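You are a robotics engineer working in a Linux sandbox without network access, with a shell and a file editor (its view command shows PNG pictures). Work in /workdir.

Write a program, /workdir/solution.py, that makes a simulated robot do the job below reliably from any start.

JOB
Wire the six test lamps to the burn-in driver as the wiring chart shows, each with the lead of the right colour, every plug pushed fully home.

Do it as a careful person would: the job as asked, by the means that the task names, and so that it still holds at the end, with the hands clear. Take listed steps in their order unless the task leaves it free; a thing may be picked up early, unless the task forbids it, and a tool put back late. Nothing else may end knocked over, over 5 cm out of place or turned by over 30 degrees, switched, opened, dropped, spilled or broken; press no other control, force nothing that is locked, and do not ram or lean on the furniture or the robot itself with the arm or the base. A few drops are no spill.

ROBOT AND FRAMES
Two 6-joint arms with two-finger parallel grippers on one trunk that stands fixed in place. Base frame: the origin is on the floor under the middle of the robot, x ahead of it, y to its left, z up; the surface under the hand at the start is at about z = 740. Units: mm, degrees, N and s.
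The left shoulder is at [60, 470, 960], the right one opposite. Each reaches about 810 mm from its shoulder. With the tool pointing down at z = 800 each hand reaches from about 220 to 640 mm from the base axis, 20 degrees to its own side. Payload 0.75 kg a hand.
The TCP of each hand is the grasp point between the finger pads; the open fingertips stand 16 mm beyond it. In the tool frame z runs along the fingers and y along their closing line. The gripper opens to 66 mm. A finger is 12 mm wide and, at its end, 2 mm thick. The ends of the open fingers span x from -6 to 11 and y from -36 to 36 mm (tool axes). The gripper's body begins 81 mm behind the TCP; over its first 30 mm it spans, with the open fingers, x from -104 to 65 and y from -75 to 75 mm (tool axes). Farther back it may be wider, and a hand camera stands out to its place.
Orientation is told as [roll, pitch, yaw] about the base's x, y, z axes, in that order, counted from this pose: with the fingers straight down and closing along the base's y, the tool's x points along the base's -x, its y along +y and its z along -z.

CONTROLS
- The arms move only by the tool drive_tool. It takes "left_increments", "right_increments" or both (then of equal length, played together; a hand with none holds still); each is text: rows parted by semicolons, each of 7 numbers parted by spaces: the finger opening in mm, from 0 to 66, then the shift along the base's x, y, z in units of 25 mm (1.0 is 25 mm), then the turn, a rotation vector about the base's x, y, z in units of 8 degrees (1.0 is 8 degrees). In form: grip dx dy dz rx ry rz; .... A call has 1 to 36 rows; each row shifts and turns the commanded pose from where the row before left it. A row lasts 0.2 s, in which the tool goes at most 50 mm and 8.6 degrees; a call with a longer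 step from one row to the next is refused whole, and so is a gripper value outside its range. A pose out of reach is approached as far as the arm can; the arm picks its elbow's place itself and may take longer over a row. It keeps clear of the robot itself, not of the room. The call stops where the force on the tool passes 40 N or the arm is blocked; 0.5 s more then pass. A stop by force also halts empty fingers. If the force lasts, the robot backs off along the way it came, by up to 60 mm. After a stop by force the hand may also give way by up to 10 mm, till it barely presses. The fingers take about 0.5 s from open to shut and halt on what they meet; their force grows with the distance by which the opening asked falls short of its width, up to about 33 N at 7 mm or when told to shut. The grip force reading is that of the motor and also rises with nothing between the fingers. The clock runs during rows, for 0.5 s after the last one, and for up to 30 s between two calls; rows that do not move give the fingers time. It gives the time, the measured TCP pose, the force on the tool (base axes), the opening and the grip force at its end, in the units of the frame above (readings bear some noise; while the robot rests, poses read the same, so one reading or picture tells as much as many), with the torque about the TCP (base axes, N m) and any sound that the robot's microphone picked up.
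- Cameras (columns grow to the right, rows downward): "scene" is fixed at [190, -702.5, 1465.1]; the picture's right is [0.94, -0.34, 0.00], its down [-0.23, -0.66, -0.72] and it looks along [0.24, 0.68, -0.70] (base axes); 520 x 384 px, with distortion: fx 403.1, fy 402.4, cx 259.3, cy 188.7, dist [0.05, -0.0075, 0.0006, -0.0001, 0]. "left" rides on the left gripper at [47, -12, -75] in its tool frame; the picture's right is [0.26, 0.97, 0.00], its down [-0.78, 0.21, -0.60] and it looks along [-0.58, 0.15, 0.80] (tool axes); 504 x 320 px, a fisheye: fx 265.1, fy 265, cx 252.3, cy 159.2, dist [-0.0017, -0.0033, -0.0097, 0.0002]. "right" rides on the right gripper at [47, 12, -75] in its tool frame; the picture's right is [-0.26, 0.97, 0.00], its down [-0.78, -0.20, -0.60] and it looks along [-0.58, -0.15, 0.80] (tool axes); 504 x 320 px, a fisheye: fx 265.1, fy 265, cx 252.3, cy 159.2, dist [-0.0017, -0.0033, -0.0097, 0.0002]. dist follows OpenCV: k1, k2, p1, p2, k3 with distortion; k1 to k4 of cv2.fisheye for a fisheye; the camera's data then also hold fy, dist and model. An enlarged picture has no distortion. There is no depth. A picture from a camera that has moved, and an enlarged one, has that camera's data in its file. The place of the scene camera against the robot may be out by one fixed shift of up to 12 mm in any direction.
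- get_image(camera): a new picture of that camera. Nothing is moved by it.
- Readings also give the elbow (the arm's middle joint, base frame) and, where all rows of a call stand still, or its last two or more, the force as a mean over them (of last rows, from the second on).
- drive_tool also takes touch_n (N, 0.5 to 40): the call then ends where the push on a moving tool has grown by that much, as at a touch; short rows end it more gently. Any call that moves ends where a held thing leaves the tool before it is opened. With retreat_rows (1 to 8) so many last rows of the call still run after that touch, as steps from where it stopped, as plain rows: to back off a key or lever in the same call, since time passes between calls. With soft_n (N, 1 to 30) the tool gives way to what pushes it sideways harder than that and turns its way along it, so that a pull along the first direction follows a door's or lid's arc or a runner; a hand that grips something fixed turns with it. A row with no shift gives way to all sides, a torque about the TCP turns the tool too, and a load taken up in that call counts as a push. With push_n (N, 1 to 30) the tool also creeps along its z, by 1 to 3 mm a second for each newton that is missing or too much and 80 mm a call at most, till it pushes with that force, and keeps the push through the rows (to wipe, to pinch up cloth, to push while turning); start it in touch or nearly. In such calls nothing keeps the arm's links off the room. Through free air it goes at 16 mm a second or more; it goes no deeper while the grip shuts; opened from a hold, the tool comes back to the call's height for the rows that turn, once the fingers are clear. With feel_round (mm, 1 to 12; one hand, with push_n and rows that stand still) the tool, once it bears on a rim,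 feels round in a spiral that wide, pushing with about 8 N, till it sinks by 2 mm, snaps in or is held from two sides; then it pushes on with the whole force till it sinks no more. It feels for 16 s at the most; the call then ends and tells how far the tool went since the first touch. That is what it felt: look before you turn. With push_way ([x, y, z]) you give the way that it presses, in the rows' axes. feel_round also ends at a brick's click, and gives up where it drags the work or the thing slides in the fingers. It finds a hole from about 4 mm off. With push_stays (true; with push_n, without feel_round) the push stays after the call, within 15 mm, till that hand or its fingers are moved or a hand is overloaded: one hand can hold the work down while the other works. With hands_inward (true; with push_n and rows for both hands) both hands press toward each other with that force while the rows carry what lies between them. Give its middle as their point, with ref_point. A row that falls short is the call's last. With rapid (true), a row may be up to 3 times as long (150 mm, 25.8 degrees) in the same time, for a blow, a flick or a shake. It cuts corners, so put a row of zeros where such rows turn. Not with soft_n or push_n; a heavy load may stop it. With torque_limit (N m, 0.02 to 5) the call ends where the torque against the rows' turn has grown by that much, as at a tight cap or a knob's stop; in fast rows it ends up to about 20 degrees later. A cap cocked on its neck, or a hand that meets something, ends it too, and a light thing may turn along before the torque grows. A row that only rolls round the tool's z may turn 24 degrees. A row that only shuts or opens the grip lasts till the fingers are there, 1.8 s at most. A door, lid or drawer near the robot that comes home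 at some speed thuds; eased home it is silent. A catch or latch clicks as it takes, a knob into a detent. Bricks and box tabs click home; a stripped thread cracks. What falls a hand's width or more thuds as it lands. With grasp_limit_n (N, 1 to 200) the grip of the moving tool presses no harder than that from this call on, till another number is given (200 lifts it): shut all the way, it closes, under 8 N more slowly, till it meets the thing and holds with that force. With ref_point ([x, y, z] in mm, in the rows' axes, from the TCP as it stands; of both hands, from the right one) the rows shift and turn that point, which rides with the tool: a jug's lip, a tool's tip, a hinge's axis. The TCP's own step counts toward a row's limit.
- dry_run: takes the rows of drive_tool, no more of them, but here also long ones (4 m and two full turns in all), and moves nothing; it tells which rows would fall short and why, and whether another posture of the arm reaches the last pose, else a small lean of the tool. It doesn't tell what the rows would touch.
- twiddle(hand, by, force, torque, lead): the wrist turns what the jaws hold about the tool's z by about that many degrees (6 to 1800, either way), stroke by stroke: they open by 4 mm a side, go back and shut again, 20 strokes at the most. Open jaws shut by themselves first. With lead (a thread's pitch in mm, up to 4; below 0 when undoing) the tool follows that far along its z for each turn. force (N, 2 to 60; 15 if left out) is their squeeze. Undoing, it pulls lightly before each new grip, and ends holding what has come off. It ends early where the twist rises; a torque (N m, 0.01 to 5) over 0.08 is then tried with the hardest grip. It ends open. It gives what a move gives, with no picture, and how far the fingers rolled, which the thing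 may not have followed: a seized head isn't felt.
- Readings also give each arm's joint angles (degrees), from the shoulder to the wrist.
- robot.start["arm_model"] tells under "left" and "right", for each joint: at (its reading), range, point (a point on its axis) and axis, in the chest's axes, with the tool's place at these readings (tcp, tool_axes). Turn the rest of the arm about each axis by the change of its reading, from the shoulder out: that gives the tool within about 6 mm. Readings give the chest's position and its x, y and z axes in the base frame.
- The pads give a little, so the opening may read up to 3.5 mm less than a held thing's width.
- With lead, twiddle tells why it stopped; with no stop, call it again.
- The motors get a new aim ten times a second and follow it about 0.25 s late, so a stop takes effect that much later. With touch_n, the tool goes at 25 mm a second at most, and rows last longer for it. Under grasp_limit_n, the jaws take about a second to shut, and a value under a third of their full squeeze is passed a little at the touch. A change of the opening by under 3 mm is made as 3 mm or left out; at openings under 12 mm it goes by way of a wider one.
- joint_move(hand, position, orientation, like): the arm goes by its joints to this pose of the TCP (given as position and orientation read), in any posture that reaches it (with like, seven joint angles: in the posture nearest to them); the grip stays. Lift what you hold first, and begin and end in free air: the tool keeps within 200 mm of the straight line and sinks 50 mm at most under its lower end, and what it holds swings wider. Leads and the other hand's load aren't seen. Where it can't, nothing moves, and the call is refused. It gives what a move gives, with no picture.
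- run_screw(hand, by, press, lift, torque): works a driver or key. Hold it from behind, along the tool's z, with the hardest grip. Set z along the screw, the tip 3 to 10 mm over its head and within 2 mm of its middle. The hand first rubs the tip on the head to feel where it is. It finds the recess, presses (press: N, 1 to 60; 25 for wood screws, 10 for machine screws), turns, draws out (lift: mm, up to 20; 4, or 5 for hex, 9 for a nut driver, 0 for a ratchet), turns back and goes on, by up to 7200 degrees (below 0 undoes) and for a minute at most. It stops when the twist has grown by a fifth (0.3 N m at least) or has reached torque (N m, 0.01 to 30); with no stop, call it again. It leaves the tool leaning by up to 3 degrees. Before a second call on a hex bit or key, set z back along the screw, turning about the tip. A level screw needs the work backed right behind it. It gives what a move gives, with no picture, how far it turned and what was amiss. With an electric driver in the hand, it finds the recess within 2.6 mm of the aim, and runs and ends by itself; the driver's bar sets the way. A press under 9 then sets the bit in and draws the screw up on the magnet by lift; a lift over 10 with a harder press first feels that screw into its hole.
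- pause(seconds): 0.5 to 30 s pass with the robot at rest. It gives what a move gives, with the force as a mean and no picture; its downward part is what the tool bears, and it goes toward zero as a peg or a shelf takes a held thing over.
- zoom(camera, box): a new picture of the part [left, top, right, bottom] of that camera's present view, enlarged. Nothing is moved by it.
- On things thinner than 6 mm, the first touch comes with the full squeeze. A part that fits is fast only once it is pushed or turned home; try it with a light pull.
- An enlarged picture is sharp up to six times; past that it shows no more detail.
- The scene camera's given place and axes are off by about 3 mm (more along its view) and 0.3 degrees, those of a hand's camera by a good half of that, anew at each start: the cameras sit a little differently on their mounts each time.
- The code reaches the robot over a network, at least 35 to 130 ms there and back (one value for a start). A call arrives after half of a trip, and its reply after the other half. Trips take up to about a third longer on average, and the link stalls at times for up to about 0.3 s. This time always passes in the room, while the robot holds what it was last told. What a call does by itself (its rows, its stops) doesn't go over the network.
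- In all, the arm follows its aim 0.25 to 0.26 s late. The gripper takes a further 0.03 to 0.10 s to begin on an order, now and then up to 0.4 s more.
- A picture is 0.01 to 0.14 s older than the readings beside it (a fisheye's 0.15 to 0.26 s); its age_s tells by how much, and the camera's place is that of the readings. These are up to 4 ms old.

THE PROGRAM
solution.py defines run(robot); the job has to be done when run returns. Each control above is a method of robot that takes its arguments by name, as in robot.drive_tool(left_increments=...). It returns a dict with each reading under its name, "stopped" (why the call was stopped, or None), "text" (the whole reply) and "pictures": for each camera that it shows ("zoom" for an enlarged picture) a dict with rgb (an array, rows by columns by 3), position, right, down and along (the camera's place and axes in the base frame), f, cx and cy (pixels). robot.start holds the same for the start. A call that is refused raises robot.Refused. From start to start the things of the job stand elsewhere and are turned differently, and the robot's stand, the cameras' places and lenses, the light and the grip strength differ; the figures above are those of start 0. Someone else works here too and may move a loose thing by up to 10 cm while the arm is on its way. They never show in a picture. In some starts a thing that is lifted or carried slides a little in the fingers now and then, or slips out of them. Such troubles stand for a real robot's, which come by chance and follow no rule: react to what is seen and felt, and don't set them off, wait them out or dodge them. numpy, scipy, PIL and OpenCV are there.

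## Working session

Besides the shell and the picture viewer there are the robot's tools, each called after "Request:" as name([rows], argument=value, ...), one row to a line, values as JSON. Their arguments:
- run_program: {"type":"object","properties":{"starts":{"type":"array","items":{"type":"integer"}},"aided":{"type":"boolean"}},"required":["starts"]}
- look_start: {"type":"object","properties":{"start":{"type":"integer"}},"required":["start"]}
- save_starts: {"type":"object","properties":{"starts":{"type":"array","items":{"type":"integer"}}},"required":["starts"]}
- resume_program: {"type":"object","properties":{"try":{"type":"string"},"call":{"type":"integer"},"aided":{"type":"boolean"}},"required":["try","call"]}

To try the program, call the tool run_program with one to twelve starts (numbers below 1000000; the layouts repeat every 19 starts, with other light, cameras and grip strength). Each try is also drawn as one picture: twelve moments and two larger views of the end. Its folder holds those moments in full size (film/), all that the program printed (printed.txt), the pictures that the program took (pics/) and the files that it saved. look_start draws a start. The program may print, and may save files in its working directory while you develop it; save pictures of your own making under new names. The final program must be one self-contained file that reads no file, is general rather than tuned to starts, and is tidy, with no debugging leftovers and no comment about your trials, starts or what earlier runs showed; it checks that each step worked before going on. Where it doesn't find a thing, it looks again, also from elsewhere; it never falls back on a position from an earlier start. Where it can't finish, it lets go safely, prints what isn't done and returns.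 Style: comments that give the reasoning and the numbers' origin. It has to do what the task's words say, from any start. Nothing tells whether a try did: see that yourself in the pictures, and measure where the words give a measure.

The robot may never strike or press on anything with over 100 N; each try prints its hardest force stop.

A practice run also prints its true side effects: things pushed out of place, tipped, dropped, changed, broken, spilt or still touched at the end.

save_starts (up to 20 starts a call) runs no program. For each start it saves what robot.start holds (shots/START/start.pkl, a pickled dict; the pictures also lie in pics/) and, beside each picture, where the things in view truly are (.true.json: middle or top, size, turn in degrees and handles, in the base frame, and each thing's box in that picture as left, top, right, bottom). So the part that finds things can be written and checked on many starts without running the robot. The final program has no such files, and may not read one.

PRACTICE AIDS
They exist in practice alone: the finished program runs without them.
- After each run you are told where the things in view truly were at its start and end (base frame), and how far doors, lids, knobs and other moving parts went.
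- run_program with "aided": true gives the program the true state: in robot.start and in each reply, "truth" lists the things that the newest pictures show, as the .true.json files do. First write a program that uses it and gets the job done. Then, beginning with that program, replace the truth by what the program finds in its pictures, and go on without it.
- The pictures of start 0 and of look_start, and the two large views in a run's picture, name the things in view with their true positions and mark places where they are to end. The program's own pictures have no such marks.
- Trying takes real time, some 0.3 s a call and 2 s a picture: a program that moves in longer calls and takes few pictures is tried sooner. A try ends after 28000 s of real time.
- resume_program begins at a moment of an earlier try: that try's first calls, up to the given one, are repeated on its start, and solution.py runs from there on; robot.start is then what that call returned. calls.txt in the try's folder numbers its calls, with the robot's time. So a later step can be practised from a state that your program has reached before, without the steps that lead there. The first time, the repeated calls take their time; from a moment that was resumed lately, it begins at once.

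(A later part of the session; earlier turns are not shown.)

```bash
cd /workdir && cat src/p1_base.py src/p2_arm.py
```

```text
"""Wire six test lamps to the burn-in driver as the wiring chart shows.

1. Each hand looks along the row of sockets. The labels over the holes give the sockets'
   places and, in the same fit, how far each arm truly is from its readings.
2. The chart is read: which outlet and which lamp belong to each colour.
3. Plug by plug: find it, take it by its sides, measure how it lies in the fingers, set its
   pin into the hole, and push while twisting a little until it is heard to snap home.

Units are mm, degrees and N. Places are in the base frame unless said otherwise.
"""
import collections
import contextlib
import functools
import itertools

import cv2
import numpy as np
from scipy.optimize import least_squares, linear_sum_assignment
from scipy.spatial.transform import Rotation

X, Y, Z = np.eye(3)
TOOL_DOWN = np.diag([-1.0, 1.0, -1.0])  # the tool's axes at orientation [0, 0, 0]
TABLE = 740.0                           # from the task
FINGERTIP = 16.0                        # beyond the TCP, from the task

# Sizes of the parts, measured in enlarged pictures.
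SOCKET_HEIGHT = 45.0    # the holes over the table
LABEL_HEIGHT = 26.0     # the middle of a label's drawing below, over its hole
GLYPH_CELL = 1.5        # one character of that drawing, on the lamps and the driver
# A finger as two convex parts, blade and root (tool axes, y from its inner face).
FINGER_TIP = [(8, 0, 16), (-3, 0, 16), (8, 2, 16)]
FINGER_WAIST = [(20, 0, -26), (20, 19, -26), (-13, 0, -26)]
FINGER_PARTS = (np.array(FINGER_TIP + FINGER_WAIST),
                np.array(FINGER_WAIST + [(28, 3, -36), (28, 27, -36), (36, 60, -50),
                                         (20, 60, -75), (20, 3, -72), (-20, 0, -62)]))
GLYPH_ROWS = {
    @ART@}


def parse_glyphs():
    """The drawings as ink shares from 0 to 1, with a blank column on each side."""
    glyphs = {}
    for names, text in GLYPH_ROWS.items():
        for name, rows in zip(names, zip(*(line.split() for line in text.strip().splitlines()))):
            glyphs[name] = np.float32([[".-+*#".index(c) / 4 for c in f".{row}."] for row in rows])
    return glyphs


GLYPHS = parse_glyphs()
OUTLETS, LAMPS = GLYPH_ROWS


class Setback(Exception):
    """A step did not work; the caller may try it another way."""


# ---------------------------------------------------------------- geometry and pictures

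def unit(v):
    return v / np.linalg.norm(v, axis=-1, keepdims=True)


def turn(vector):
    """Rotation matrix of a rotation vector in degrees."""
    return Rotation.from_rotvec(vector, degrees=True).as_matrix()


def turn_between(before, after):
    return Rotation.from_matrix(after @ before.T).as_rotvec(degrees=True)


def hand_axes(pitch=0.0, roll=0.0, heading=0.0):
    """Tool axes: fingers swung forward by pitch, then rolled about the heading."""
    return turn(heading * Z) @ turn(roll * X) @ turn(-pitch * Y) @ TOOL_DOWN


def direction(heading):
    return np.array([np.cos(np.radians(heading)), np.sin(np.radians(heading)), 0.0])


def wrap(angle):
    return (angle + 180.0) % 360.0 - 180.0


def disc(size):
    return cv2.getStructuringElement(cv2.MORPH_ELLIPSE, (size, size))


def peak(scores):
    """Best score, and its place (column, row) from the map's middle, between pixels."""
    _, best, _, (u, v) = cv2.minMaxLoc(scores[1:-1, 1:-1])
    lines = scores[v + 1, u:u + 3], scores[v:v + 3, u + 1]
    fine = [0.5 * (a - c) / min(a + c - 2 * b, -1e-6) for a, b, c in lines]
    return best, np.array([u, v]) + np.clip(fine, -1, 1) + 1.5 - np.array(scores.shape[::-1]) / 2


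def correlate(image, template):
    """Normalised correlation; a faint chequer keeps blank areas from matching."""
    chequer = (np.indices(image.shape).sum(axis=0) % 2 * 6).astype(np.float32)
    return cv2.matchTemplate(image + chequer, template, cv2.TM_CCOEFF_NORMED)


class Picture:
    """A hand camera's picture, with the camera's true place as far as it is known."""

    def __init__(self, arm, data):
        self.arm, self.joints, self.opening = arm, arm.read_joints, arm.opening
        self.rgb = np.asarray(data["rgb"], np.float32)
        self.grey = self.rgb.mean(axis=2)
        self.focal = np.array([data["f"], data.get("fy", data["f"])])
        self.centre = np.array([data["cx"], data["cy"]])
        self.fisheye = data["dist"] if data.get("model") == "fisheye" else None
        axes = Rotation.from_matrix(np.array([data[k] for k in ("right", "down", "along")]).T)
        tcp, tool = arm.forward(self.joints)
        self.mount = (np.array(data["position"]) - tcp) @ tool
        self.mount_axes = tool.T @ axes.as_matrix()
        self.place()

    def place(self):
        self.position, self.axes = self.arm.camera_pose(
            self.joints, self.mount, self.mount_axes, self.arm.errors)

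    def project(self, points):
        local = (points - self.position) @ self.axes
        side, depth = local[..., :2], local[..., 2:]
        if self.fisheye is None:
            return side / np.maximum(depth, 1.0) * self.focal + self.centre
        radius = np.linalg.norm(side, axis=-1, keepdims=True) + 1e-9
        angle = np.arctan2(radius, depth)
        bent = angle * np.polyval([*self.fisheye[3::-1], 1.0], np.minimum(angle, 1.2) ** 2)
        return side / radius * bent * self.focal + self.centre

    def shows(self, points, margin=0):
        pixels = self.project(points)
        size = np.array(self.grey.shape[::-1])
        return np.all((pixels >= margin) & (pixels <= size - 1 - margin), axis=-1)

    def sample(self, image, points):
        """What the image (rgb, grey or a mask of the same size) shows at a grid of points."""
        pixels = self.project(points).astype(np.float32)
        return cv2.remap(image, pixels, None, cv2.INTER_LINEAR, borderMode=cv2.BORDER_REPLICATE)

    def finger_mask(self, margin, shift=0.0, sides=(-1, 1)):
        """Where the fingers are in the picture, widened by margin (mm at the fingertips)."""
        mask = np.zeros(self.grey.shape, np.uint8)
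        for side, part in itertools.product(sides, FINGER_PARTS):
            corners = (part + self.opening / 2 * Y) * [1, side, 1] + shift * Y
            places = self.position + (corners - self.mount) @ self.mount_axes @ self.axes.T
            cv2.fillConvexPoly(mask, cv2.convexHull(np.int32(self.project(places))), 1)
        size = 2 * int(margin * self.focal[0] / 95) + 1  # the tips are 95 mm from the camera
        return cv2.dilate(mask, disc(size))

    def clear(self, points):
        """Which points of a grid are in the picture and not behind a finger."""
        return self.shows(points, 2) & (self.sample(self.finger_mask(2.0), points) == 0)


def plane_grid(middle, right, down, columns, rows):
    """Points of a plane round its middle; right and down are the steps of one pixel."""
    u = np.arange(columns) - (columns - 1) / 2
    v = np.arange(rows) - (rows - 1) / 2
    return middle + u[None, :, None] * right + v[:, None, None] * down


# ---------------------------------------------------------------- the arms

class Arm:
    """One arm, steered joint by joint, because sag, friction and reading errors sit there."""

    JOINTS = [0, 1, 3, 4, 5, 6]  # the third of the seven readings is no joint
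    # Measured on the arms, shoulder to wrist: how far a moving joint trails its command
    # (degrees), how far weight pulls it down (degrees per N m), its stiffness (N m per degree).
    LAG = np.array([0.17, 1.17, 0.47, 0.15, 0.2, 0.17])
    SAG = np.array([0.0, 0.125, 0.06, 0.5, 0.5, 0.0])
    STIFFNESS = np.array([2.8, 2.4, 7.0, 1.0, 1.4, 0.5])
    # Likely size of what the readings miss: six joint zeros, the give of two wrist joints
    # (degrees per N m), the camera's shift (mm) and turn (degrees) on its mount.
    ERROR_SIZES = np.array([0.6] * 3 + [2.5] * 3 + [0.2] * 2 + [1.2] * 3 + [0.2] * 3)

    def __init__(self, robot, hand):
        self.robot, self.hand, self.other = robot, hand, None
        self.side = 1.0 if hand == "left" else -1.0
        model = robot.start["arm_model"][hand]
        chest, chest_axes = (np.array(robot.start[f"chest {k}"]) for k in ("position", "axes"))
        self.zero = np.array(model["at"])[self.JOINTS]
        self.limits = np.array(model["range"])[self.JOINTS].T
        self.pivots = chest + np.array(model["point"])[self.JOINTS] @ chest_axes
        self.hinges = unit(np.array(model["axis"])[self.JOINTS] @ chest_axes)
        self.zero_tcp = chest + np.array(model["tcp"]) @ chest_axes
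        self.zero_axes = Rotation.from_matrix((model["tool_axes"] @ chest_axes).T).as_matrix()
        self.errors = np.zeros(len(self.ERROR_SIZES))
        self.lag = self.LAG.copy()  # refined in use
        self.going = np.ones(6)     # the way each joint last went
        self.grip, self.snapped = 66.0, False
        self.note(robot.start)
        self.guess_command()
        self.lens = Picture(self, robot.start["pictures"][hand])

    def chain(self, joints):
        """TCP, tool axes, and each joint's axis and pivot; joints may be a stack."""
        steps = turn(((joints - self.zero)[..., None] * self.hinges).reshape(-1, 3))
        steps = np.moveaxis(steps.reshape(*joints.shape, 3, 3), -3, 0)
        axes, shift = np.broadcast_to(np.eye(3), steps[0].shape), 0.0
        hinges, pivots = [], []
        for hinge, pivot, step in zip(self.hinges, self.pivots, steps):
            hinges.append(axes @ hinge)
            pivots.append(axes @ pivot + shift)
            axes = axes @ step
            shift = pivots[-1] - axes @ pivot
        tcp = axes @ self.zero_tcp + shift
        return tcp, axes @ self.zero_axes, np.array(hinges), np.array(pivots)

    def forward(self, joints):
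        return self.chain(joints)[:2]

    def inverse(self, position, axes, near):
        """The joints nearest to near that give this pose, or None if it is out of reach."""
        joints, lever = np.array(near, float), 200.0  # a turn counts as the hand's length does
        for _ in range(40):
            tcp, tool, hinges, pivots = self.chain(joints)
            miss = np.r_[position - tcp, lever * np.radians(turn_between(tool, axes))]
            if np.abs(miss).max() < 0.005:
                return joints
            effect = np.c_[np.cross(hinges, tcp - pivots), lever * hinges]
            step = np.degrees(np.linalg.solve(effect @ effect.T + 0.01 * np.eye(6), effect @ miss))
            joints += step * min(1.0, 20.0 / np.abs(step).max())
        return None

    def weight(self, joints):
        """Each joint's torque (N m) from upper arm, forearm and hand as rough point masses."""
        tcp, tool, hinges, pivots = self.chain(joints)
        masses = ((2, (pivots[1] + pivots[2]) / 2, 1.5), (3, (pivots[2] + pivots[4]) / 2, 1.5),
                  (6, tcp - 100 * tool[..., 2], 1.0))
        torque = np.zeros(hinges.shape[:-1])
        for count, place, kg in masses:
            moment = np.cross(place - pivots[:count], -0.00981 * kg * Z)
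            torque[:count] += np.sum(hinges[:count] * moment, axis=-1)
        return torque.T

    def misreading(self, joints, errors):
        """True joint angles less the read ones."""
        return errors[:6] + np.r_[0, 0, 0, errors[6:8], 0] * self.weight(joints)

    def camera_pose(self, joints, mount, mount_axes, errors):
        tcp, tool = self.forward(joints + self.misreading(joints, errors))
        position = tcp + np.einsum("...ij,...j->...i", tool, mount + errors[8:11])
        return position, tool @ turn(errors[11:]) @ mount_axes

    @property
    def joints(self):
        return self.read_joints + self.misreading(self.read_joints, self.errors)

    @property
    def pose(self):
        return self.forward(self.joints)

    def note(self, reply):
        """Take in a reply. The pose is told more finely than the joints, so it refines them."""
        position, orientation, angles, self.opening = (
            reply[f"{self.hand}_{key}"]
            for key in ("position", "orientation", "joint angles", "gripper_width"))
        axes = Rotation.from_euler("xyz", orientation, degrees=True).as_matrix() @ TOOL_DOWN
        rough = np.array(angles, float)[self.JOINTS]
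        fine = self.inverse(np.array(position), axes, rough)
        self.read_joints = rough if fine is None or np.abs(fine - rough).max() > 5 else fine
        self.snapped |= "snap" in str(reply.get("heard", ""))

    def guess_command(self):
        """After a stop both arms go on from the command that holds them where they are."""
        self.command = self.forward(self.read_joints - self.SAG * self.weight(self.read_joints))
        self.free_moves = 0

    def strain(self, position, axes):
        """How awkward a pose is: 0 is easy, over 1 is to be avoided, inf is out of reach.

        Near full stretch (606 mm, shoulder to wrist) the joints' friction reads as 30 N and
        more and trips the force stop; with a straight wrist the forearm spins round.
        """
        toward = position - self.pivots[0]
        swing = -self.side * np.degrees(np.arctan2(toward[1], toward[0]))
        joints = self.inverse(position, axes, [swing, 35, 90, 0, 50, swing])
        if joints is None or np.any((joints < self.limits[0] + 5) | (joints > self.limits[1] - 5)):
            return np.inf
        pivots = self.chain(joints)[3]
        stretch = np.linalg.norm(pivots[4] - pivots[1])
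        terms = (stretch - 440) / 110, (40 - joints[4]) / 26, (abs(joints[3]) - 50) / 50
        return float(np.sum(np.maximum(terms, 0.0) ** 4))

    def aim(self, joints, torque=0.0):
        """The pose to command so that the arm comes to these true joints and gives that torque."""
        weight = self.weight(joints)
        lead = self.going * self.lag
        lead[1] *= 0.4 + weight[1] / 20  # the shoulder's friction grows with its load
        lead += torque / self.STIFFNESS - self.SAG * weight
        return self.forward(joints - self.misreading(joints, self.errors) + lead)

    def head(self, change):
        """Note which way the joints are about to go; one that hardly moves stays as it was."""
        self.going = np.where(np.abs(change) > 0.02, np.sign(change), self.going)

    def send(self, poses, still=0, **options):
        """Command these poses row by row, then stand still for so many rows."""
        rows = []
        for position, axes in poses:
            shift, twist = position - self.command[0], turn_between(self.command[1], axes)
            parts = int(max(np.linalg.norm(shift) / 48, np.linalg.norm(twist) / 8.3)) + 1
            rows += [np.r_[shift / 25, twist / 8] / parts] * parts
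            self.command = position, axes
        rows += [np.zeros(6)] * still
        for first in range(0, len(rows), 36):
            text = ";".join(" ".join(f"{v:.5f}" for v in (self.grip, *row))
                            for row in rows[first:first + 36])
            reply = self.robot.drive_tool(**{f"{self.hand}_increments": text}, **options)
            self.note(reply)
            if reply["stopped"] or "out of reach" in reply["text"]:
                for arm in self, self.other:
                    arm.note(reply)
                    arm.guess_command()
                raise Setback(f"the {self.hand} arm stopped: {reply['stopped'] or 'out of reach'}")

    def move(self, *waypoints, step=35.0, still=0, free=True):
        """Go in straight lines through true poses, step mm a row, slowing at the end."""
        joints, poses = self.joints, []
        position, axes = self.forward(joints)
        for index, (goal, goal_axes) in enumerate(waypoints, 1):
            shift, twist = goal - position, turn_between(axes, goal_axes)
            rows = int(max(np.linalg.norm(shift) / step, np.linalg.norm(twist) / 6.0)) + 1
            shares = np.arange(1.0, rows + 1) / rows
            if index == len(waypoints):
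                shares = np.r_[shares[:-1], 1 - 0.25 / rows, 1.0]
            for share in shares:
                ahead = self.inverse(position + share * shift, turn(share * twist) @ axes, joints)
                if ahead is None:
                    raise Setback(f"the {self.hand} arm does not reach {np.round(goal)}")
                self.head(ahead - joints)
                joints = ahead
                poses.append(self.aim(joints))
            position, axes = goal, goal_axes
        self.send(poses, still)
        if free:
            self.learn(joints)

    def learn(self, wanted):
        """Where a move through free air ended tells the lag, and the origin of the rows' steps."""
        self.free_moves += 1
        gain = max(1 / (self.free_moves + 0.5), 0.2)
        (position, axes), (implied, implied_axes) = self.command, self.aim(self.joints)
        self.command = (position + gain * np.clip(implied - position, -3, 3),
                        turn(gain * np.clip(turn_between(axes, implied_axes), -1, 1)) @ axes)
        self.lag += 0.05 * self.going * np.clip(wanted - self.joints, -0.5, 0.5)

    def set_grip(self, opening, rows=3):
        self.grip = opening
        self.send([], rows)

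    @property
    def rest(self):
        """High over the table in front of its own shoulder, out of the other arm's way."""
        return np.array([350.0, 390.0 * self.side, TABLE + 220]), hand_axes()

    def look(self):
        return Picture(self, self.robot.get_image(camera=self.hand)["pictures"][self.hand])

    def zoom(self, point, radius):
        """An enlarged picture of what lies within that radius of a point."""
        self.lens.joints = self.read_joints
        self.lens.place()
        size = np.array(self.lens.grey.shape[::-1])
        half = min(self.lens.focal[0] * radius / np.linalg.norm(point - self.lens.position), 150)
        middle = np.clip(self.lens.project(point), half, size - half)
        box = [int(v) for v in (*(middle - half), *(middle + half))]
        return Picture(self, self.robot.zoom(camera=self.hand, box=box)["pictures"]["zoom"])
```

```bash
cd /workdir && cat src/p3_rig.py src/p4_plug.py src/p5_outline.py
```

```text
# ---------------------------------------------------------------- the row of sockets

def label_template(name, enlarge=1):
    """Lamp letters are light on dark, outlet numbers dark on light."""
    ink = cv2.resize(GLYPHS[name], None, fx=enlarge, fy=enlarge, interpolation=cv2.INTER_CUBIC)
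    return ink if name in LAMPS else -ink


def spot_labels(picture):
    """Labels anywhere in a picture, as {name: place}; their size tells their distance."""
    best = {}
    for distance in 120.0 * 1.07 ** np.arange(17):
        middle = (picture.position[0] + distance) * X + (TABLE + SOCKET_HEIGHT + LABEL_HEIGHT) * Z
        grid = plane_grid(middle, -GLYPH_CELL * Y, -GLYPH_CELL * Z, 720, 90)
        face = picture.sample(picture.grey, grid)
        for name, ink in GLYPHS.items():
            _, score, _, (u, v) = cv2.minMaxLoc(correlate(face, label_template(name)))
            if score > best.get(name, (0.72,))[0]:
                best[name] = score, grid[v:v + ink.shape[0], u:u + ink.shape[1]].mean(axis=(0, 1))
    rays = {name: unit(place - picture.position) for name, (_, place) in best.items()}
    # Where two glyphs claim one spot the better one stays. The labels stand in one line, so
    # the rays to them lie in one plane: take the plane that holds most.
    names = [a for a in best if not any(
        best[b][0] > best[a][0] and np.linalg.norm(rays[a] - rays[b]) < 0.03 for b in best)]
    planes = [unit(np.cross(rays[a], rays[b])) for a, b in itertools.combinations(names, 2)]
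    lines = [[name for name in names if abs(rays[name] @ plane) < 0.02] for plane in planes]
    return {name: best[name][1] for name in max(lines, key=len, default=[])}


class Sockets:
    """The row of holes as one arm sees it, fitted together with that arm's errors.

    The holes are level and in one upright plane. Each arm has its own fit, so what is left of
    its errors is the same when it looks and when it reaches.
    """

    def __init__(self, arm):
        self.arm = arm
        self.distance, self.heading = None, 0.0  # of that plane, from the base
        self.table = TABLE
        self.along = {}      # each hole's place along the plane, to the left
        self.trust = {}      # how well its label was seen, in pictures from 150 mm away
        self.sightings = {}  # picture: {name: ray to its label, in the camera's axes}

    @property
    def axes(self):
        """Columns: into the holes, to the left, up."""
        return turn(self.heading * Z)

    def point(self, gap, along, height):
        return self.axes @ [self.distance - gap, along, self.table + height]

    def hole(self, name):
        return self.point(0.0, self.along[name], SOCKET_HEIGHT)

    def gap(self, points):
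        """How far points lie in front of the sockets' plane."""
        return self.distance - points @ self.axes[:, 0]

    def discover(self, picture):
        """Make a first fit from a picture that shows at least four labels in line."""
        found = spot_labels(picture)
        if len(found) >= 4:
            self.distance = np.median([place[0] for place in found.values()])
            self.sightings = {picture: {name: unit(place - picture.position) @ picture.axes
                                        for name, place in found.items()}}
            self.fit()

    def match(self, picture, reach, gap=0.0):
        """Sight the labels along the row, within reach (mm) of their height, 0.5 mm a pixel."""
        inward, left, _ = self.axes.T
        rows, columns = label_template(LAMPS[0], 3).shape
        middle = self.point(gap, picture.position @ left, SOCKET_HEIGHT + LABEL_HEIGHT)
        grid = plane_grid(middle, -0.5 * left, -0.5 * Z, 1800, rows + 4 * reach)
        face, clear = picture.sample(picture.grey, grid), picture.clear(grid)
        scores = np.array([correlate(face, label_template(name, 3)) for name in GLYPHS])
        level = scores.max(axis=(0, 1))[3:-3]
        seen = {}
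        while level.max() > 0.85:
            u = level.argmax()
            level[max(u - columns, 0):u + columns] = 0.0
            which = scores[:, :, u:u + 7].max(axis=(1, 2)).argmax()
            _, (right, down) = peak(scores[which, :, u:u + 7])
            top = round(2 * reach + down)
            place = grid[:, u + 3:u + 3 + columns].mean(axis=(0, 1)) - (right * left + down * Z) / 2
            ray = unit(place - picture.position)
            if ray @ inward > 0.4 and clear[top:top + rows, u + 5:u + 1 + columns].all():
                seen.setdefault(list(GLYPHS)[which], ray @ picture.axes)
        return seen

    def vote(self):
        """Put each label where most pictures read it, near ones counting more; drop the rest."""
        inward, left, _ = self.axes.T
        votes = []
        for picture, seen in self.sightings.items():
            for name, ray in seen.items():
                sight = picture.axes @ ray
                sight *= self.gap(picture.position) / (sight @ inward)
                votes.append((name, (picture.position + sight) @ left, 150**2 / (sight @ sight)))
        tally = [(sum(w for other, y, w in votes if other == name and abs(y - spot) < 25),
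                  name, spot) for name, spot, _ in votes]
        self.along, self.trust = {}, {}
        for weight, name, spot in sorted(tally, reverse=True):
            if name not in self.along and all(abs(y - spot) > 25 for y in self.along.values()):
                self.along[name], self.trust[name] = spot, weight
        agree = (abs(self.along.get(name, np.inf) - spot) < 25 for name, spot, _ in votes)
        self.sightings = {picture: {name: ray for name, ray in seen.items() if next(agree)}
                          for picture, seen in self.sightings.items()}

    def fit(self):
        """Least squares over all sightings; one that is over a pixel off counts less."""
        self.vote()
        names = list(self.along)
        rows = [(picture.joints, picture.mount, picture.mount_axes, names.index(name), ray)
                for picture, seen in self.sightings.items() for name, ray in seen.items()]
        if len(rows) < 4:
            raise Setback(f"the {self.arm.hand} camera lost the labels")
        joints, mount, mount_axes, which, rays = map(np.array, zip(*rows))
        cuts = [3, 3 + len(names)]

        def misses(values):
            (distance, heading, table), along, errors = np.split(values, cuts)
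            labels = distance * X + along[:, None] * Y + (table + SOCKET_HEIGHT + LABEL_HEIGHT) * Z
            eye, axes = self.arm.camera_pose(joints, mount, mount_axes, errors)
            expected = np.einsum("ni,nij->nj", labels[which] @ turn(heading * Z).T - eye, axes)
            pixels = (unit(expected) - rays) * self.arm.lens.focal[0]
            pixels /= (1 + np.sum(pixels ** 2, axis=1, keepdims=True)) ** 0.3
            unlikely = np.r_[errors / Arm.ERROR_SIZES, heading / 10, (table - TABLE) / 4]
            return np.r_[pixels.ravel(), 0.4 * unlikely]  # a sighting is good to 0.4 pixels

        start = np.r_[self.distance, self.heading, self.table, list(self.along.values()),
                      self.arm.errors]
        best = least_squares(misses, start, x_scale="jac", ftol=1e-4, max_nfev=40).x
        (self.distance, self.heading, self.table), along, self.arm.errors = np.split(best, cuts)
        self.along = dict(zip(names, along))
        for picture in self.sightings:
            picture.place()

    def stand(self, gap, along, height, pitch, roll, heading):
        """A pose in front of the row; roll and heading count toward the arm's own side."""
        side = self.arm.side
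        return (self.point(gap, along, height),
                hand_axes(pitch, -roll * side, self.heading + heading * side))

    def sight_from(self, pose):
        """Add a picture to the fit. The distance may still be off, and with it the labels' size."""
        self.arm.move(pose, still=1)
        picture = self.arm.look()
        gaps = (0, 14, -14, 28, -28) if len(self.sightings) < 4 else (0,)
        self.sightings[picture] = max((self.match(picture, 25, gap) for gap in gaps), key=len)
        self.fit()

    def survey(self):
        """Find the labels from high up, go along this arm's half of the row, then visit each."""
        arm, side = self.arm, self.arm.side
        self.distance = None
        for y, pitch, heading in (60, 35, 0), (180, 30, 15), (120, 20, -15), (120, 50, 0):
            arm.move((np.array([380.0, y * side, TABLE + 220]),
                      hand_axes(pitch, 0, heading * side)), still=1)
            self.discover(arm.look())
            if self.distance is not None:
                break
        else:
            raise Setback(f"the {arm.hand} camera did not find the sockets")
        # The wrist's errors show only if it turns, so the hand leans another way at each stop.
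        # Share of the way out, gap, height, pitch, roll and heading:
        for share, gap, *lean in ((0.0, 90, 150, 38, 0, 0), (0.0, 70, 120, 35, 10, -20),
                                  (0.0, 45, 110, 30, 25, 0), (0.25, 60, 120, 35, -10, 15),
                                  (0.5, 70, 125, 40, 20, 0), (0.7, 45, 120, 25, -15, -20),
                                  (0.85, 60, 125, 30, 10, 20)):
            far = max(side * y for y in self.along.values())
            pose = self.stand(gap, side * (35 + share * (far - 35)), *lean)
            if arm.strain(*pose) < 3:
                self.sight_from(pose)
        if sum(map(bool, self.sightings.values())) < 4:
            raise Setback(f"the {arm.hand} camera saw too few labels to go closer")
        for out in sorted((side * y for y in self.along.values() if side * y > -42), reverse=True):
            poses = [self.stand(50, side * out, 65, 15, roll, 0) for roll in (0, 8, 16, 24, 32)]
            self.sight_from(min(poses, key=lambda pose: max(arm.strain(*pose), 0.7)))
        self.sightings = {picture: self.match(picture, 5) for picture in self.sightings}
        self.fit()
        TRACE("survey", self)


# ---------------------------------------------------------------- the chart

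# The printed colours, as shares of the paper's red, green and blue.
PRINTED = {"red": (0.9, 0.3, 0.27), "yellow": (1.0, 0.85, 0.27), "blue": (0.3, 0.48, 0.85),
           "green": (0.3, 0.68, 0.4), "white": (1.0, 1.0, 1.0), "black": (0.26, 0.26, 0.28)}


def glyph_scores(patch, names):
    """How well each glyph, drawn three times as fine, fits a slightly larger patch of print.

    B, D, E and F share most of their ink, so the edges of the crossbars count as well.
    """
    def bars(ink):
        return cv2.Sobel(cv2.GaussianBlur(ink, (0, 0), 1.5), -1, 0, 1)[13:-13]

    seen = (patch.max() - patch) / (np.ptp(patch) + 1)
    scores = []
    for name in names:
        ink = cv2.resize(GLYPHS[name], None, fx=3, fy=3, interpolation=cv2.INTER_CUBIC)
        misfit = cv2.matchTemplate(bars(seen), bars(ink), cv2.TM_SQDIFF) / ink.size
        scores.append((correlate(255 * seen, ink) - 2 * misfit).max())
    return scores


def find_column(picture, names, middle, right, down):
    """The places of six evenly spaced glyphs under one another on the card, or None."""
    rows, columns = GLYPHS[names[0]].shape
    smooth = cv2.GaussianBlur(picture.grey, (0, 0), 0.8)
    best, column = 0.7, None
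    for cell in 1.15 * 1.07 ** np.arange(9):
        grid = plane_grid(middle, cell * right, cell * down, int(900 / cell), int(330 / cell))
        card = picture.sample(smooth, grid)
        scores = np.array([correlate(card, -GLYPHS[name]) for name in names])
        # The upright strip in which all six glyphs fit best; the words are in another type.
        first = max(cv2.dilate(scores.max(axis=1), np.ones((1, 15))).sum(axis=0).argmax() - 10, 0)
        strip, places = scores.max(axis=0)[:, first:first + 21], []
        for _ in names:
            _, weakest, _, (u, v) = cv2.minMaxLoc(strip)
            places.append(grid[v:v + rows, first + u:first + u + columns].mean(axis=(0, 1)))
            strip[max(v - rows + 3, 0):v + rows - 2] = 0.0
        places = np.array(sorted(places, key=lambda place: place @ down))
        steps = np.diff(places, axis=0)
        if weakest > best and np.abs(steps - steps.mean(axis=0)).max() < 4 * cell:
            best, column = weakest, places
    return column


def read_column(picture, sockets, names):
    """The chart's outlet or lamp column as {colour: name}, or None if it is not plain to see."""
    inward, left, _ = sockets.axes.T
    down = -unit(Z + 0.47 * inward)  # the card stands behind the driver and leans by 25 degrees
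    places = find_column(picture, names, sockets.point(-190, 0.0, 190), -left, down)
    if places is None:
        return None
    step = (places[-1] - places[0]) / (len(places) - 1)
    across = -left * np.linalg.norm(step)
    # A row is as high as 65 of the fine glyphs' pixels. Each name stands once in its column.
    scores = np.array([glyph_scores(picture.sample(
        picture.grey, plane_grid(place, across / 65, step / 65, 53, 68)), names)
        for place in places])
    glyphs = linear_sum_assignment(-scores)[1]
    loss = np.diag(scores[:, glyphs])[:, None] - scores[:, glyphs]
    least_loss_by_swapping = (loss + loss.T)[np.triu_indices(len(names), 1)].min()
    # A lead's drawn plug lies 1.15 rows from its glyph, toward the middle, with paper between.
    spots = places + np.array([1.15, 0.5])[:, None, None] * (-across if names == LAMPS else across)
    swatches, paper = picture.sample(cv2.GaussianBlur(picture.rgb, (0, 0), 1.5), spots)
    unlike = np.linalg.norm((swatches / (paper + 1))[:, None] - list(PRINTED.values()), axis=2)
    rows, colours = linear_sum_assignment(unlike)
    TRACE("chart", names, least_loss_by_swapping, unlike[rows, colours].max(), swatches / paper)
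    if least_loss_by_swapping < 0.05 or unlike[rows, colours].max() > 0.33:
        return None
    return {list(PRINTED)[colour]: names[glyph] for colour, glyph in zip(colours, glyphs)}


def read_chart(views):
    """{colour: (outlet, lamp)}. The fingers hide part of the card, so the hand pans over it."""
    columns = {OUTLETS: None, LAMPS: None}
    for sockets in views:
        arm = sockets.arm
        for heading in (0, 15, -15, -30, 30):
            arm.move((sockets.point(150, 60 * arm.side, 220),
                      hand_axes(38, 0, sockets.heading + heading)), still=1)
            tcp, tool = arm.pose
            picture = arm.zoom(tcp - 18 * tool[:, 0], 42)  # through the gap between the fingers
            for names in columns:
                columns[names] = columns[names] or read_column(picture, sockets, names)
            if all(columns.values()):
                return {c: (columns[OUTLETS][c], columns[LAMPS][c]) for c in PRINTED}
        arm.move(arm.rest)
    raise Setback("the chart could not be read")


# ---------------------------------------------------------------- plugs in pictures

# A plug's own axes: x toward the pin, from the middle of the body's front face. The body is a
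# square of 14 mm with bulging sides, and a tapered sleeve leads into the cable.
PIN, BODY, SLEEVE, HALF_WIDTH = 9.0, 26.0, 9.6, 7.0
CORNERS = np.vstack([np.array([(0, 6.8, -2.2), (0, 6.8, 2.2), (0, 5.6, 5.6)]) @ turn(90 * k * X)
                     for k in range(4)])
CIRCLE = np.array([turn(30 * k * X) @ Y for k in range(12)])
BODY_SHAPE = np.vstack([size * CORNERS - back * X for back, size in
                        ((0, 0.9), (1, 1.0), (BODY - 1, 1.0), (BODY, 0.9))])
SLEEVE_SHAPE = np.vstack([4.35 * CIRCLE - BODY * X, 2.9 * CIRCLE - (BODY + SLEEVE) * X])
CABLE_SHAPE = np.vstack([2 * CIRCLE - BODY * X, 2 * CIRCLE - (BODY + 25) * X])
PIN_SHAPE = np.vstack([2.5 * CIRCLE, 2.0 * CIRCLE + PIN * X])

# Tints (see below) less the mat's, which takes out the light and the camera's colour cast.
TINTS = {"red": (1.15, 0.03, -0.22), "yellow": (0.45, -0.8, 0.08), "blue": (-0.13, 0.64, -0.1),
         "green": (-0.42, -0.38, 0.0), "white": (0.31, 0.11, 0.13), "black": (0.31, 0.13, -0.33)}
MAT_TINTS = ((0.0, 0.0, 0.0), (-0.03, -0.02, -0.27))  # lit and in shadow

# A loose plug: its body's middle, the pin's heading, and mm² of other things close round it.
Plug = collections.namedtuple("Plug", "colour middle heading clutter")


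def tint(rgb):
    """Logs of red and blue over green, and of brightness, which counts a third: shade alters it."""
    red, green, blue = np.moveaxis(np.log(rgb + 8.0), -1, 0)
    return np.stack([red - green, blue - green, 0.35 * green], axis=-1)


class TableView:
    """A picture laid onto the plane of the loose plugs' axes, 1 mm a pixel, sorted by colour."""

    def __init__(self, picture, sockets):
        self.picture, self.sockets = picture, sockets
        inward, left, _ = sockets.axes.T
        middle = sockets.point(150, picture.position @ left, HALF_WIDTH)
        self.grid = plane_grid(middle, inward, left, 330, 600)
        steep = unit(picture.position - self.grid)[..., 2] > 0.45
        self.seen = picture.clear(self.grid) & steep
        tints = tint(picture.sample(cv2.GaussianBlur(picture.rgb, (0, 0), 0.7), self.grid))
        if self.seen.any():
            tints -= np.median(tints[self.seen], axis=0)
        kinds = np.float32([*TINTS.values(), *MAT_TINTS])
        nearest = np.sum((tints[:, :, None] - kinds) ** 2, axis=-1).argmin(axis=-1)
        # The black lamps and the white driver are left out.
        on_mat = self.seen & (sockets.gap(self.grid) > 4)
        self.maps = {c: np.float32(on_mat & (nearest == index)) for index, c in enumerate(TINTS)}
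        self.things = sum(self.maps.values())

    def sample(self, image, middle, heading, length, width):
        """A patch of a map, with its rows along a heading."""
        points = plane_grid(middle, *turn(heading * Z).T[:2], length, width)
        pixels = np.float32((points - self.grid[0, 0]) @ self.sockets.axes[:, :2])
        return cv2.remap(np.float32(image), pixels, None, cv2.INTER_LINEAR)

    def likeness(self, mask, middle, heading):
        """How well a plug near there, as it would look from the camera, fits the mask."""
        axes = turn(heading * Z)
        sight = (middle - self.picture.position) @ axes
        template = np.zeros((4 * 31, 4 * 69), np.float32)  # drawn four times as fine
        for shape, ink in (PIN_SHAPE, 0.2), (CABLE_SHAPE, 1), (SLEEVE_SHAPE, 1), (BODY_SHAPE, 1):
            flat = (shape + BODY / 2 * X - shape[:, 2:] * sight / sight[2])[:, :2]
            cv2.fillConvexPoly(template, cv2.convexHull(np.int32(4 * (flat + (34.5, 15.5)))), ink)
        template = cv2.resize(template, (69, 31), interpolation=cv2.INTER_AREA)
        patch = self.sample(mask, middle, heading, 69 + 22, 31 + 8)
        score, shift = peak(correlate(255 * patch, template))
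        return score, heading, middle + axes[:, :2] @ shift

    def plugs(self, colour):
        """The plugs of a colour that are wholly in view."""
        own = self.maps[colour]
        mask = self.things * cv2.morphologyEx(own, cv2.MORPH_CLOSE, disc(11))  # under a cable too
        thick = cv2.GaussianBlur(mask, (0, 0), 4.5)  # a body reaches 0.85 here, a cable 0.35
        found = []
        for _ in range(8):
            _, level, _, (u, v) = cv2.minMaxLoc(thick)
            if level < 0.6:
                break
            cv2.circle(thick, (u, v), 13, 0, -1)
            heading, middle = 0.0, self.grid[v, u]
            for turns in np.arange(-180, 180, 12), np.arange(-8, 9, 2):
                score, heading, middle = max(
                    (self.likeness(mask, middle, heading + by) for by in turns), key=lambda f: f[0])
            if (score > 0.68 and self.sample(self.seen, middle, heading, 52, 16).mean() > 0.97
                    and self.sample(own, middle, heading, 22, 10).mean() > 0.5):
                found.append((score, middle, wrap(heading)))
        found.sort(key=lambda f: -f[0])
        return [Plug(colour, middle, heading, self.clutter(colour, middle, heading))
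                for index, (_, middle, heading) in enumerate(found)
                if all(np.linalg.norm(middle - other) > 12 for _, other, _ in found[:index])]

    def clutter(self, colour, middle, heading):
        """What lies beside a plug, where the fingers go, and what of other colours lies on it."""
        beside = self.sample(self.things, middle + 6 * direction(heading), heading, 56, 38)
        on_top = self.sample(self.things - self.maps[colour], middle, heading, 20, 8)
        return beside[:8].sum() + beside[-8:].sum() + on_top.sum()

    def cable(self, plug):
        """Follow a plug's cable in steps of 4 mm, also under others: (place, heading) of each."""
        line = cv2.GaussianBlur(0.7 * self.maps[plug.colour] + 0.3 * self.things, (0, 0), 1.5)
        place, heading, path = plug.middle - BODY / 2 * direction(plug.heading), plug.heading, []
        for _ in range(36):
            score, heading = max(
                (self.sample(line, place - 7 * direction(way), way, 12, 1).mean()
                 - ((way - heading) / 70) ** 2, way) for way in heading + np.arange(-35, 36, 5))
            if score < 0.25:
                break
            place = place - 4 * direction(heading)
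            path.append((place, heading))
        return path

    def room(self, plug=None, path=()):
        """A map of the distance to the nearest thing, leaving out a plug and its cable."""
        bare = np.uint8(self.things == 0)
        ignored = [(place, 6) for place, _ in path]
        if plug:
            ignored += [(plug.middle + k * direction(plug.heading), 12) for k in (-8, 0, 8, 16)]
        for place, radius in ignored:
            pixel = (place - self.grid[0, 0]) @ self.sockets.axes[:, :2]
            cv2.circle(bare, np.int32(np.round(pixel)), radius, 1, -1)
        return cv2.distanceTransform(cv2.medianBlur(bare, 3), cv2.DIST_L2, 3)

    def free_spot(self, wanted):
        """A place near the wanted one with bare mat all round, to lay a plug on."""
        room = np.minimum(self.room(), 28) * (self.seen & (self.sockets.gap(self.grid) > 60))
        merit = room - 0.2 * np.linalg.norm(self.grid - wanted, axis=-1)
        return self.grid.reshape(-1, 3)[merit.argmax()]


def edge_map(image, faint):
    """Each edge's direction as cosine and sine of the doubled angle; all clear edges count 1."""
    smooth = cv2.GaussianBlur(image, (0, 0), 1.0)
    right, down = (np.atleast_3d(cv2.Sobel(smooth, -1, *order)) for order in ((1, 0), (0, 1)))
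    cosine, sine, strength = (part.sum(axis=2) for part in (
        right ** 2 - down ** 2, 2 * right * down, right ** 2 + down ** 2))
    return np.dstack([cosine, sine]) / (cv2.dilate(strength, np.ones((5, 5))) + faint)[..., None]


def fit_outline(picture, front, axes, tilts):
    """Fit a plug's outline to an enlarged picture, near a guessed pose and at its height.

    Gives the share of the outline that was found, the front face's place, and which of the
    tilts (pin up) suits the outline's shortening; a large tilt has to fit clearly better.
    """
    size, border = 168, 16
    shrink = size / picture.grey.shape[1]
    small = cv2.resize(picture.rgb, None, fx=shrink, fy=shrink, interpolation=cv2.INTER_AREA)
    edges = np.pad(edge_map(np.log(small + 20), 0.3), [(border, border)] * 2 + [(0, 0)])
    ahead, _, up = axes.T

    def likeness(middle, tilt):
        tilted = axes @ turn(-tilt * Y)
        drawing = np.zeros(picture.grey.shape, np.uint8)
        for shape in BODY_SHAPE, SLEEVE_SHAPE:
            pixels = picture.project(middle + (shape + BODY / 2 * X) @ tilted.T)
            cv2.fillConvexPoly(drawing, cv2.convexHull(np.int32(16 * pixels)), 255, shift=4)
        drawing = cv2.resize(drawing, small.shape[1::-1], interpolation=cv2.INTER_AREA)
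        outline = edge_map(np.float32(drawing), 1e5)
        scores = cv2.matchTemplate(edges, outline, cv2.TM_CCORR) / (np.sum(outline ** 2) + 1)
        score, shift = peak(scores)
        sight = middle - picture.position
        depth = sight @ picture.axes[:, 2]
        seen = sight + picture.axes[:, :2] @ (shift * depth / shrink / picture.focal)
        return score - abs(tilt) / 150, tilt, picture.position + seen * (sight @ up) / (seen @ up)

    starts = [front + (slid - BODY / 2) * ahead for slid in (-8, 0, 8)]
    for _ in range(3):
        score, tilt, middle = max((likeness(*pose) for pose in itertools.product(starts, tilts)),
                                  key=lambda fit: fit[0])
        starts = [middle]
    return score, middle + BODY / 2 * axes @ turn(-tilt * Y)[:, 0], tilt
```

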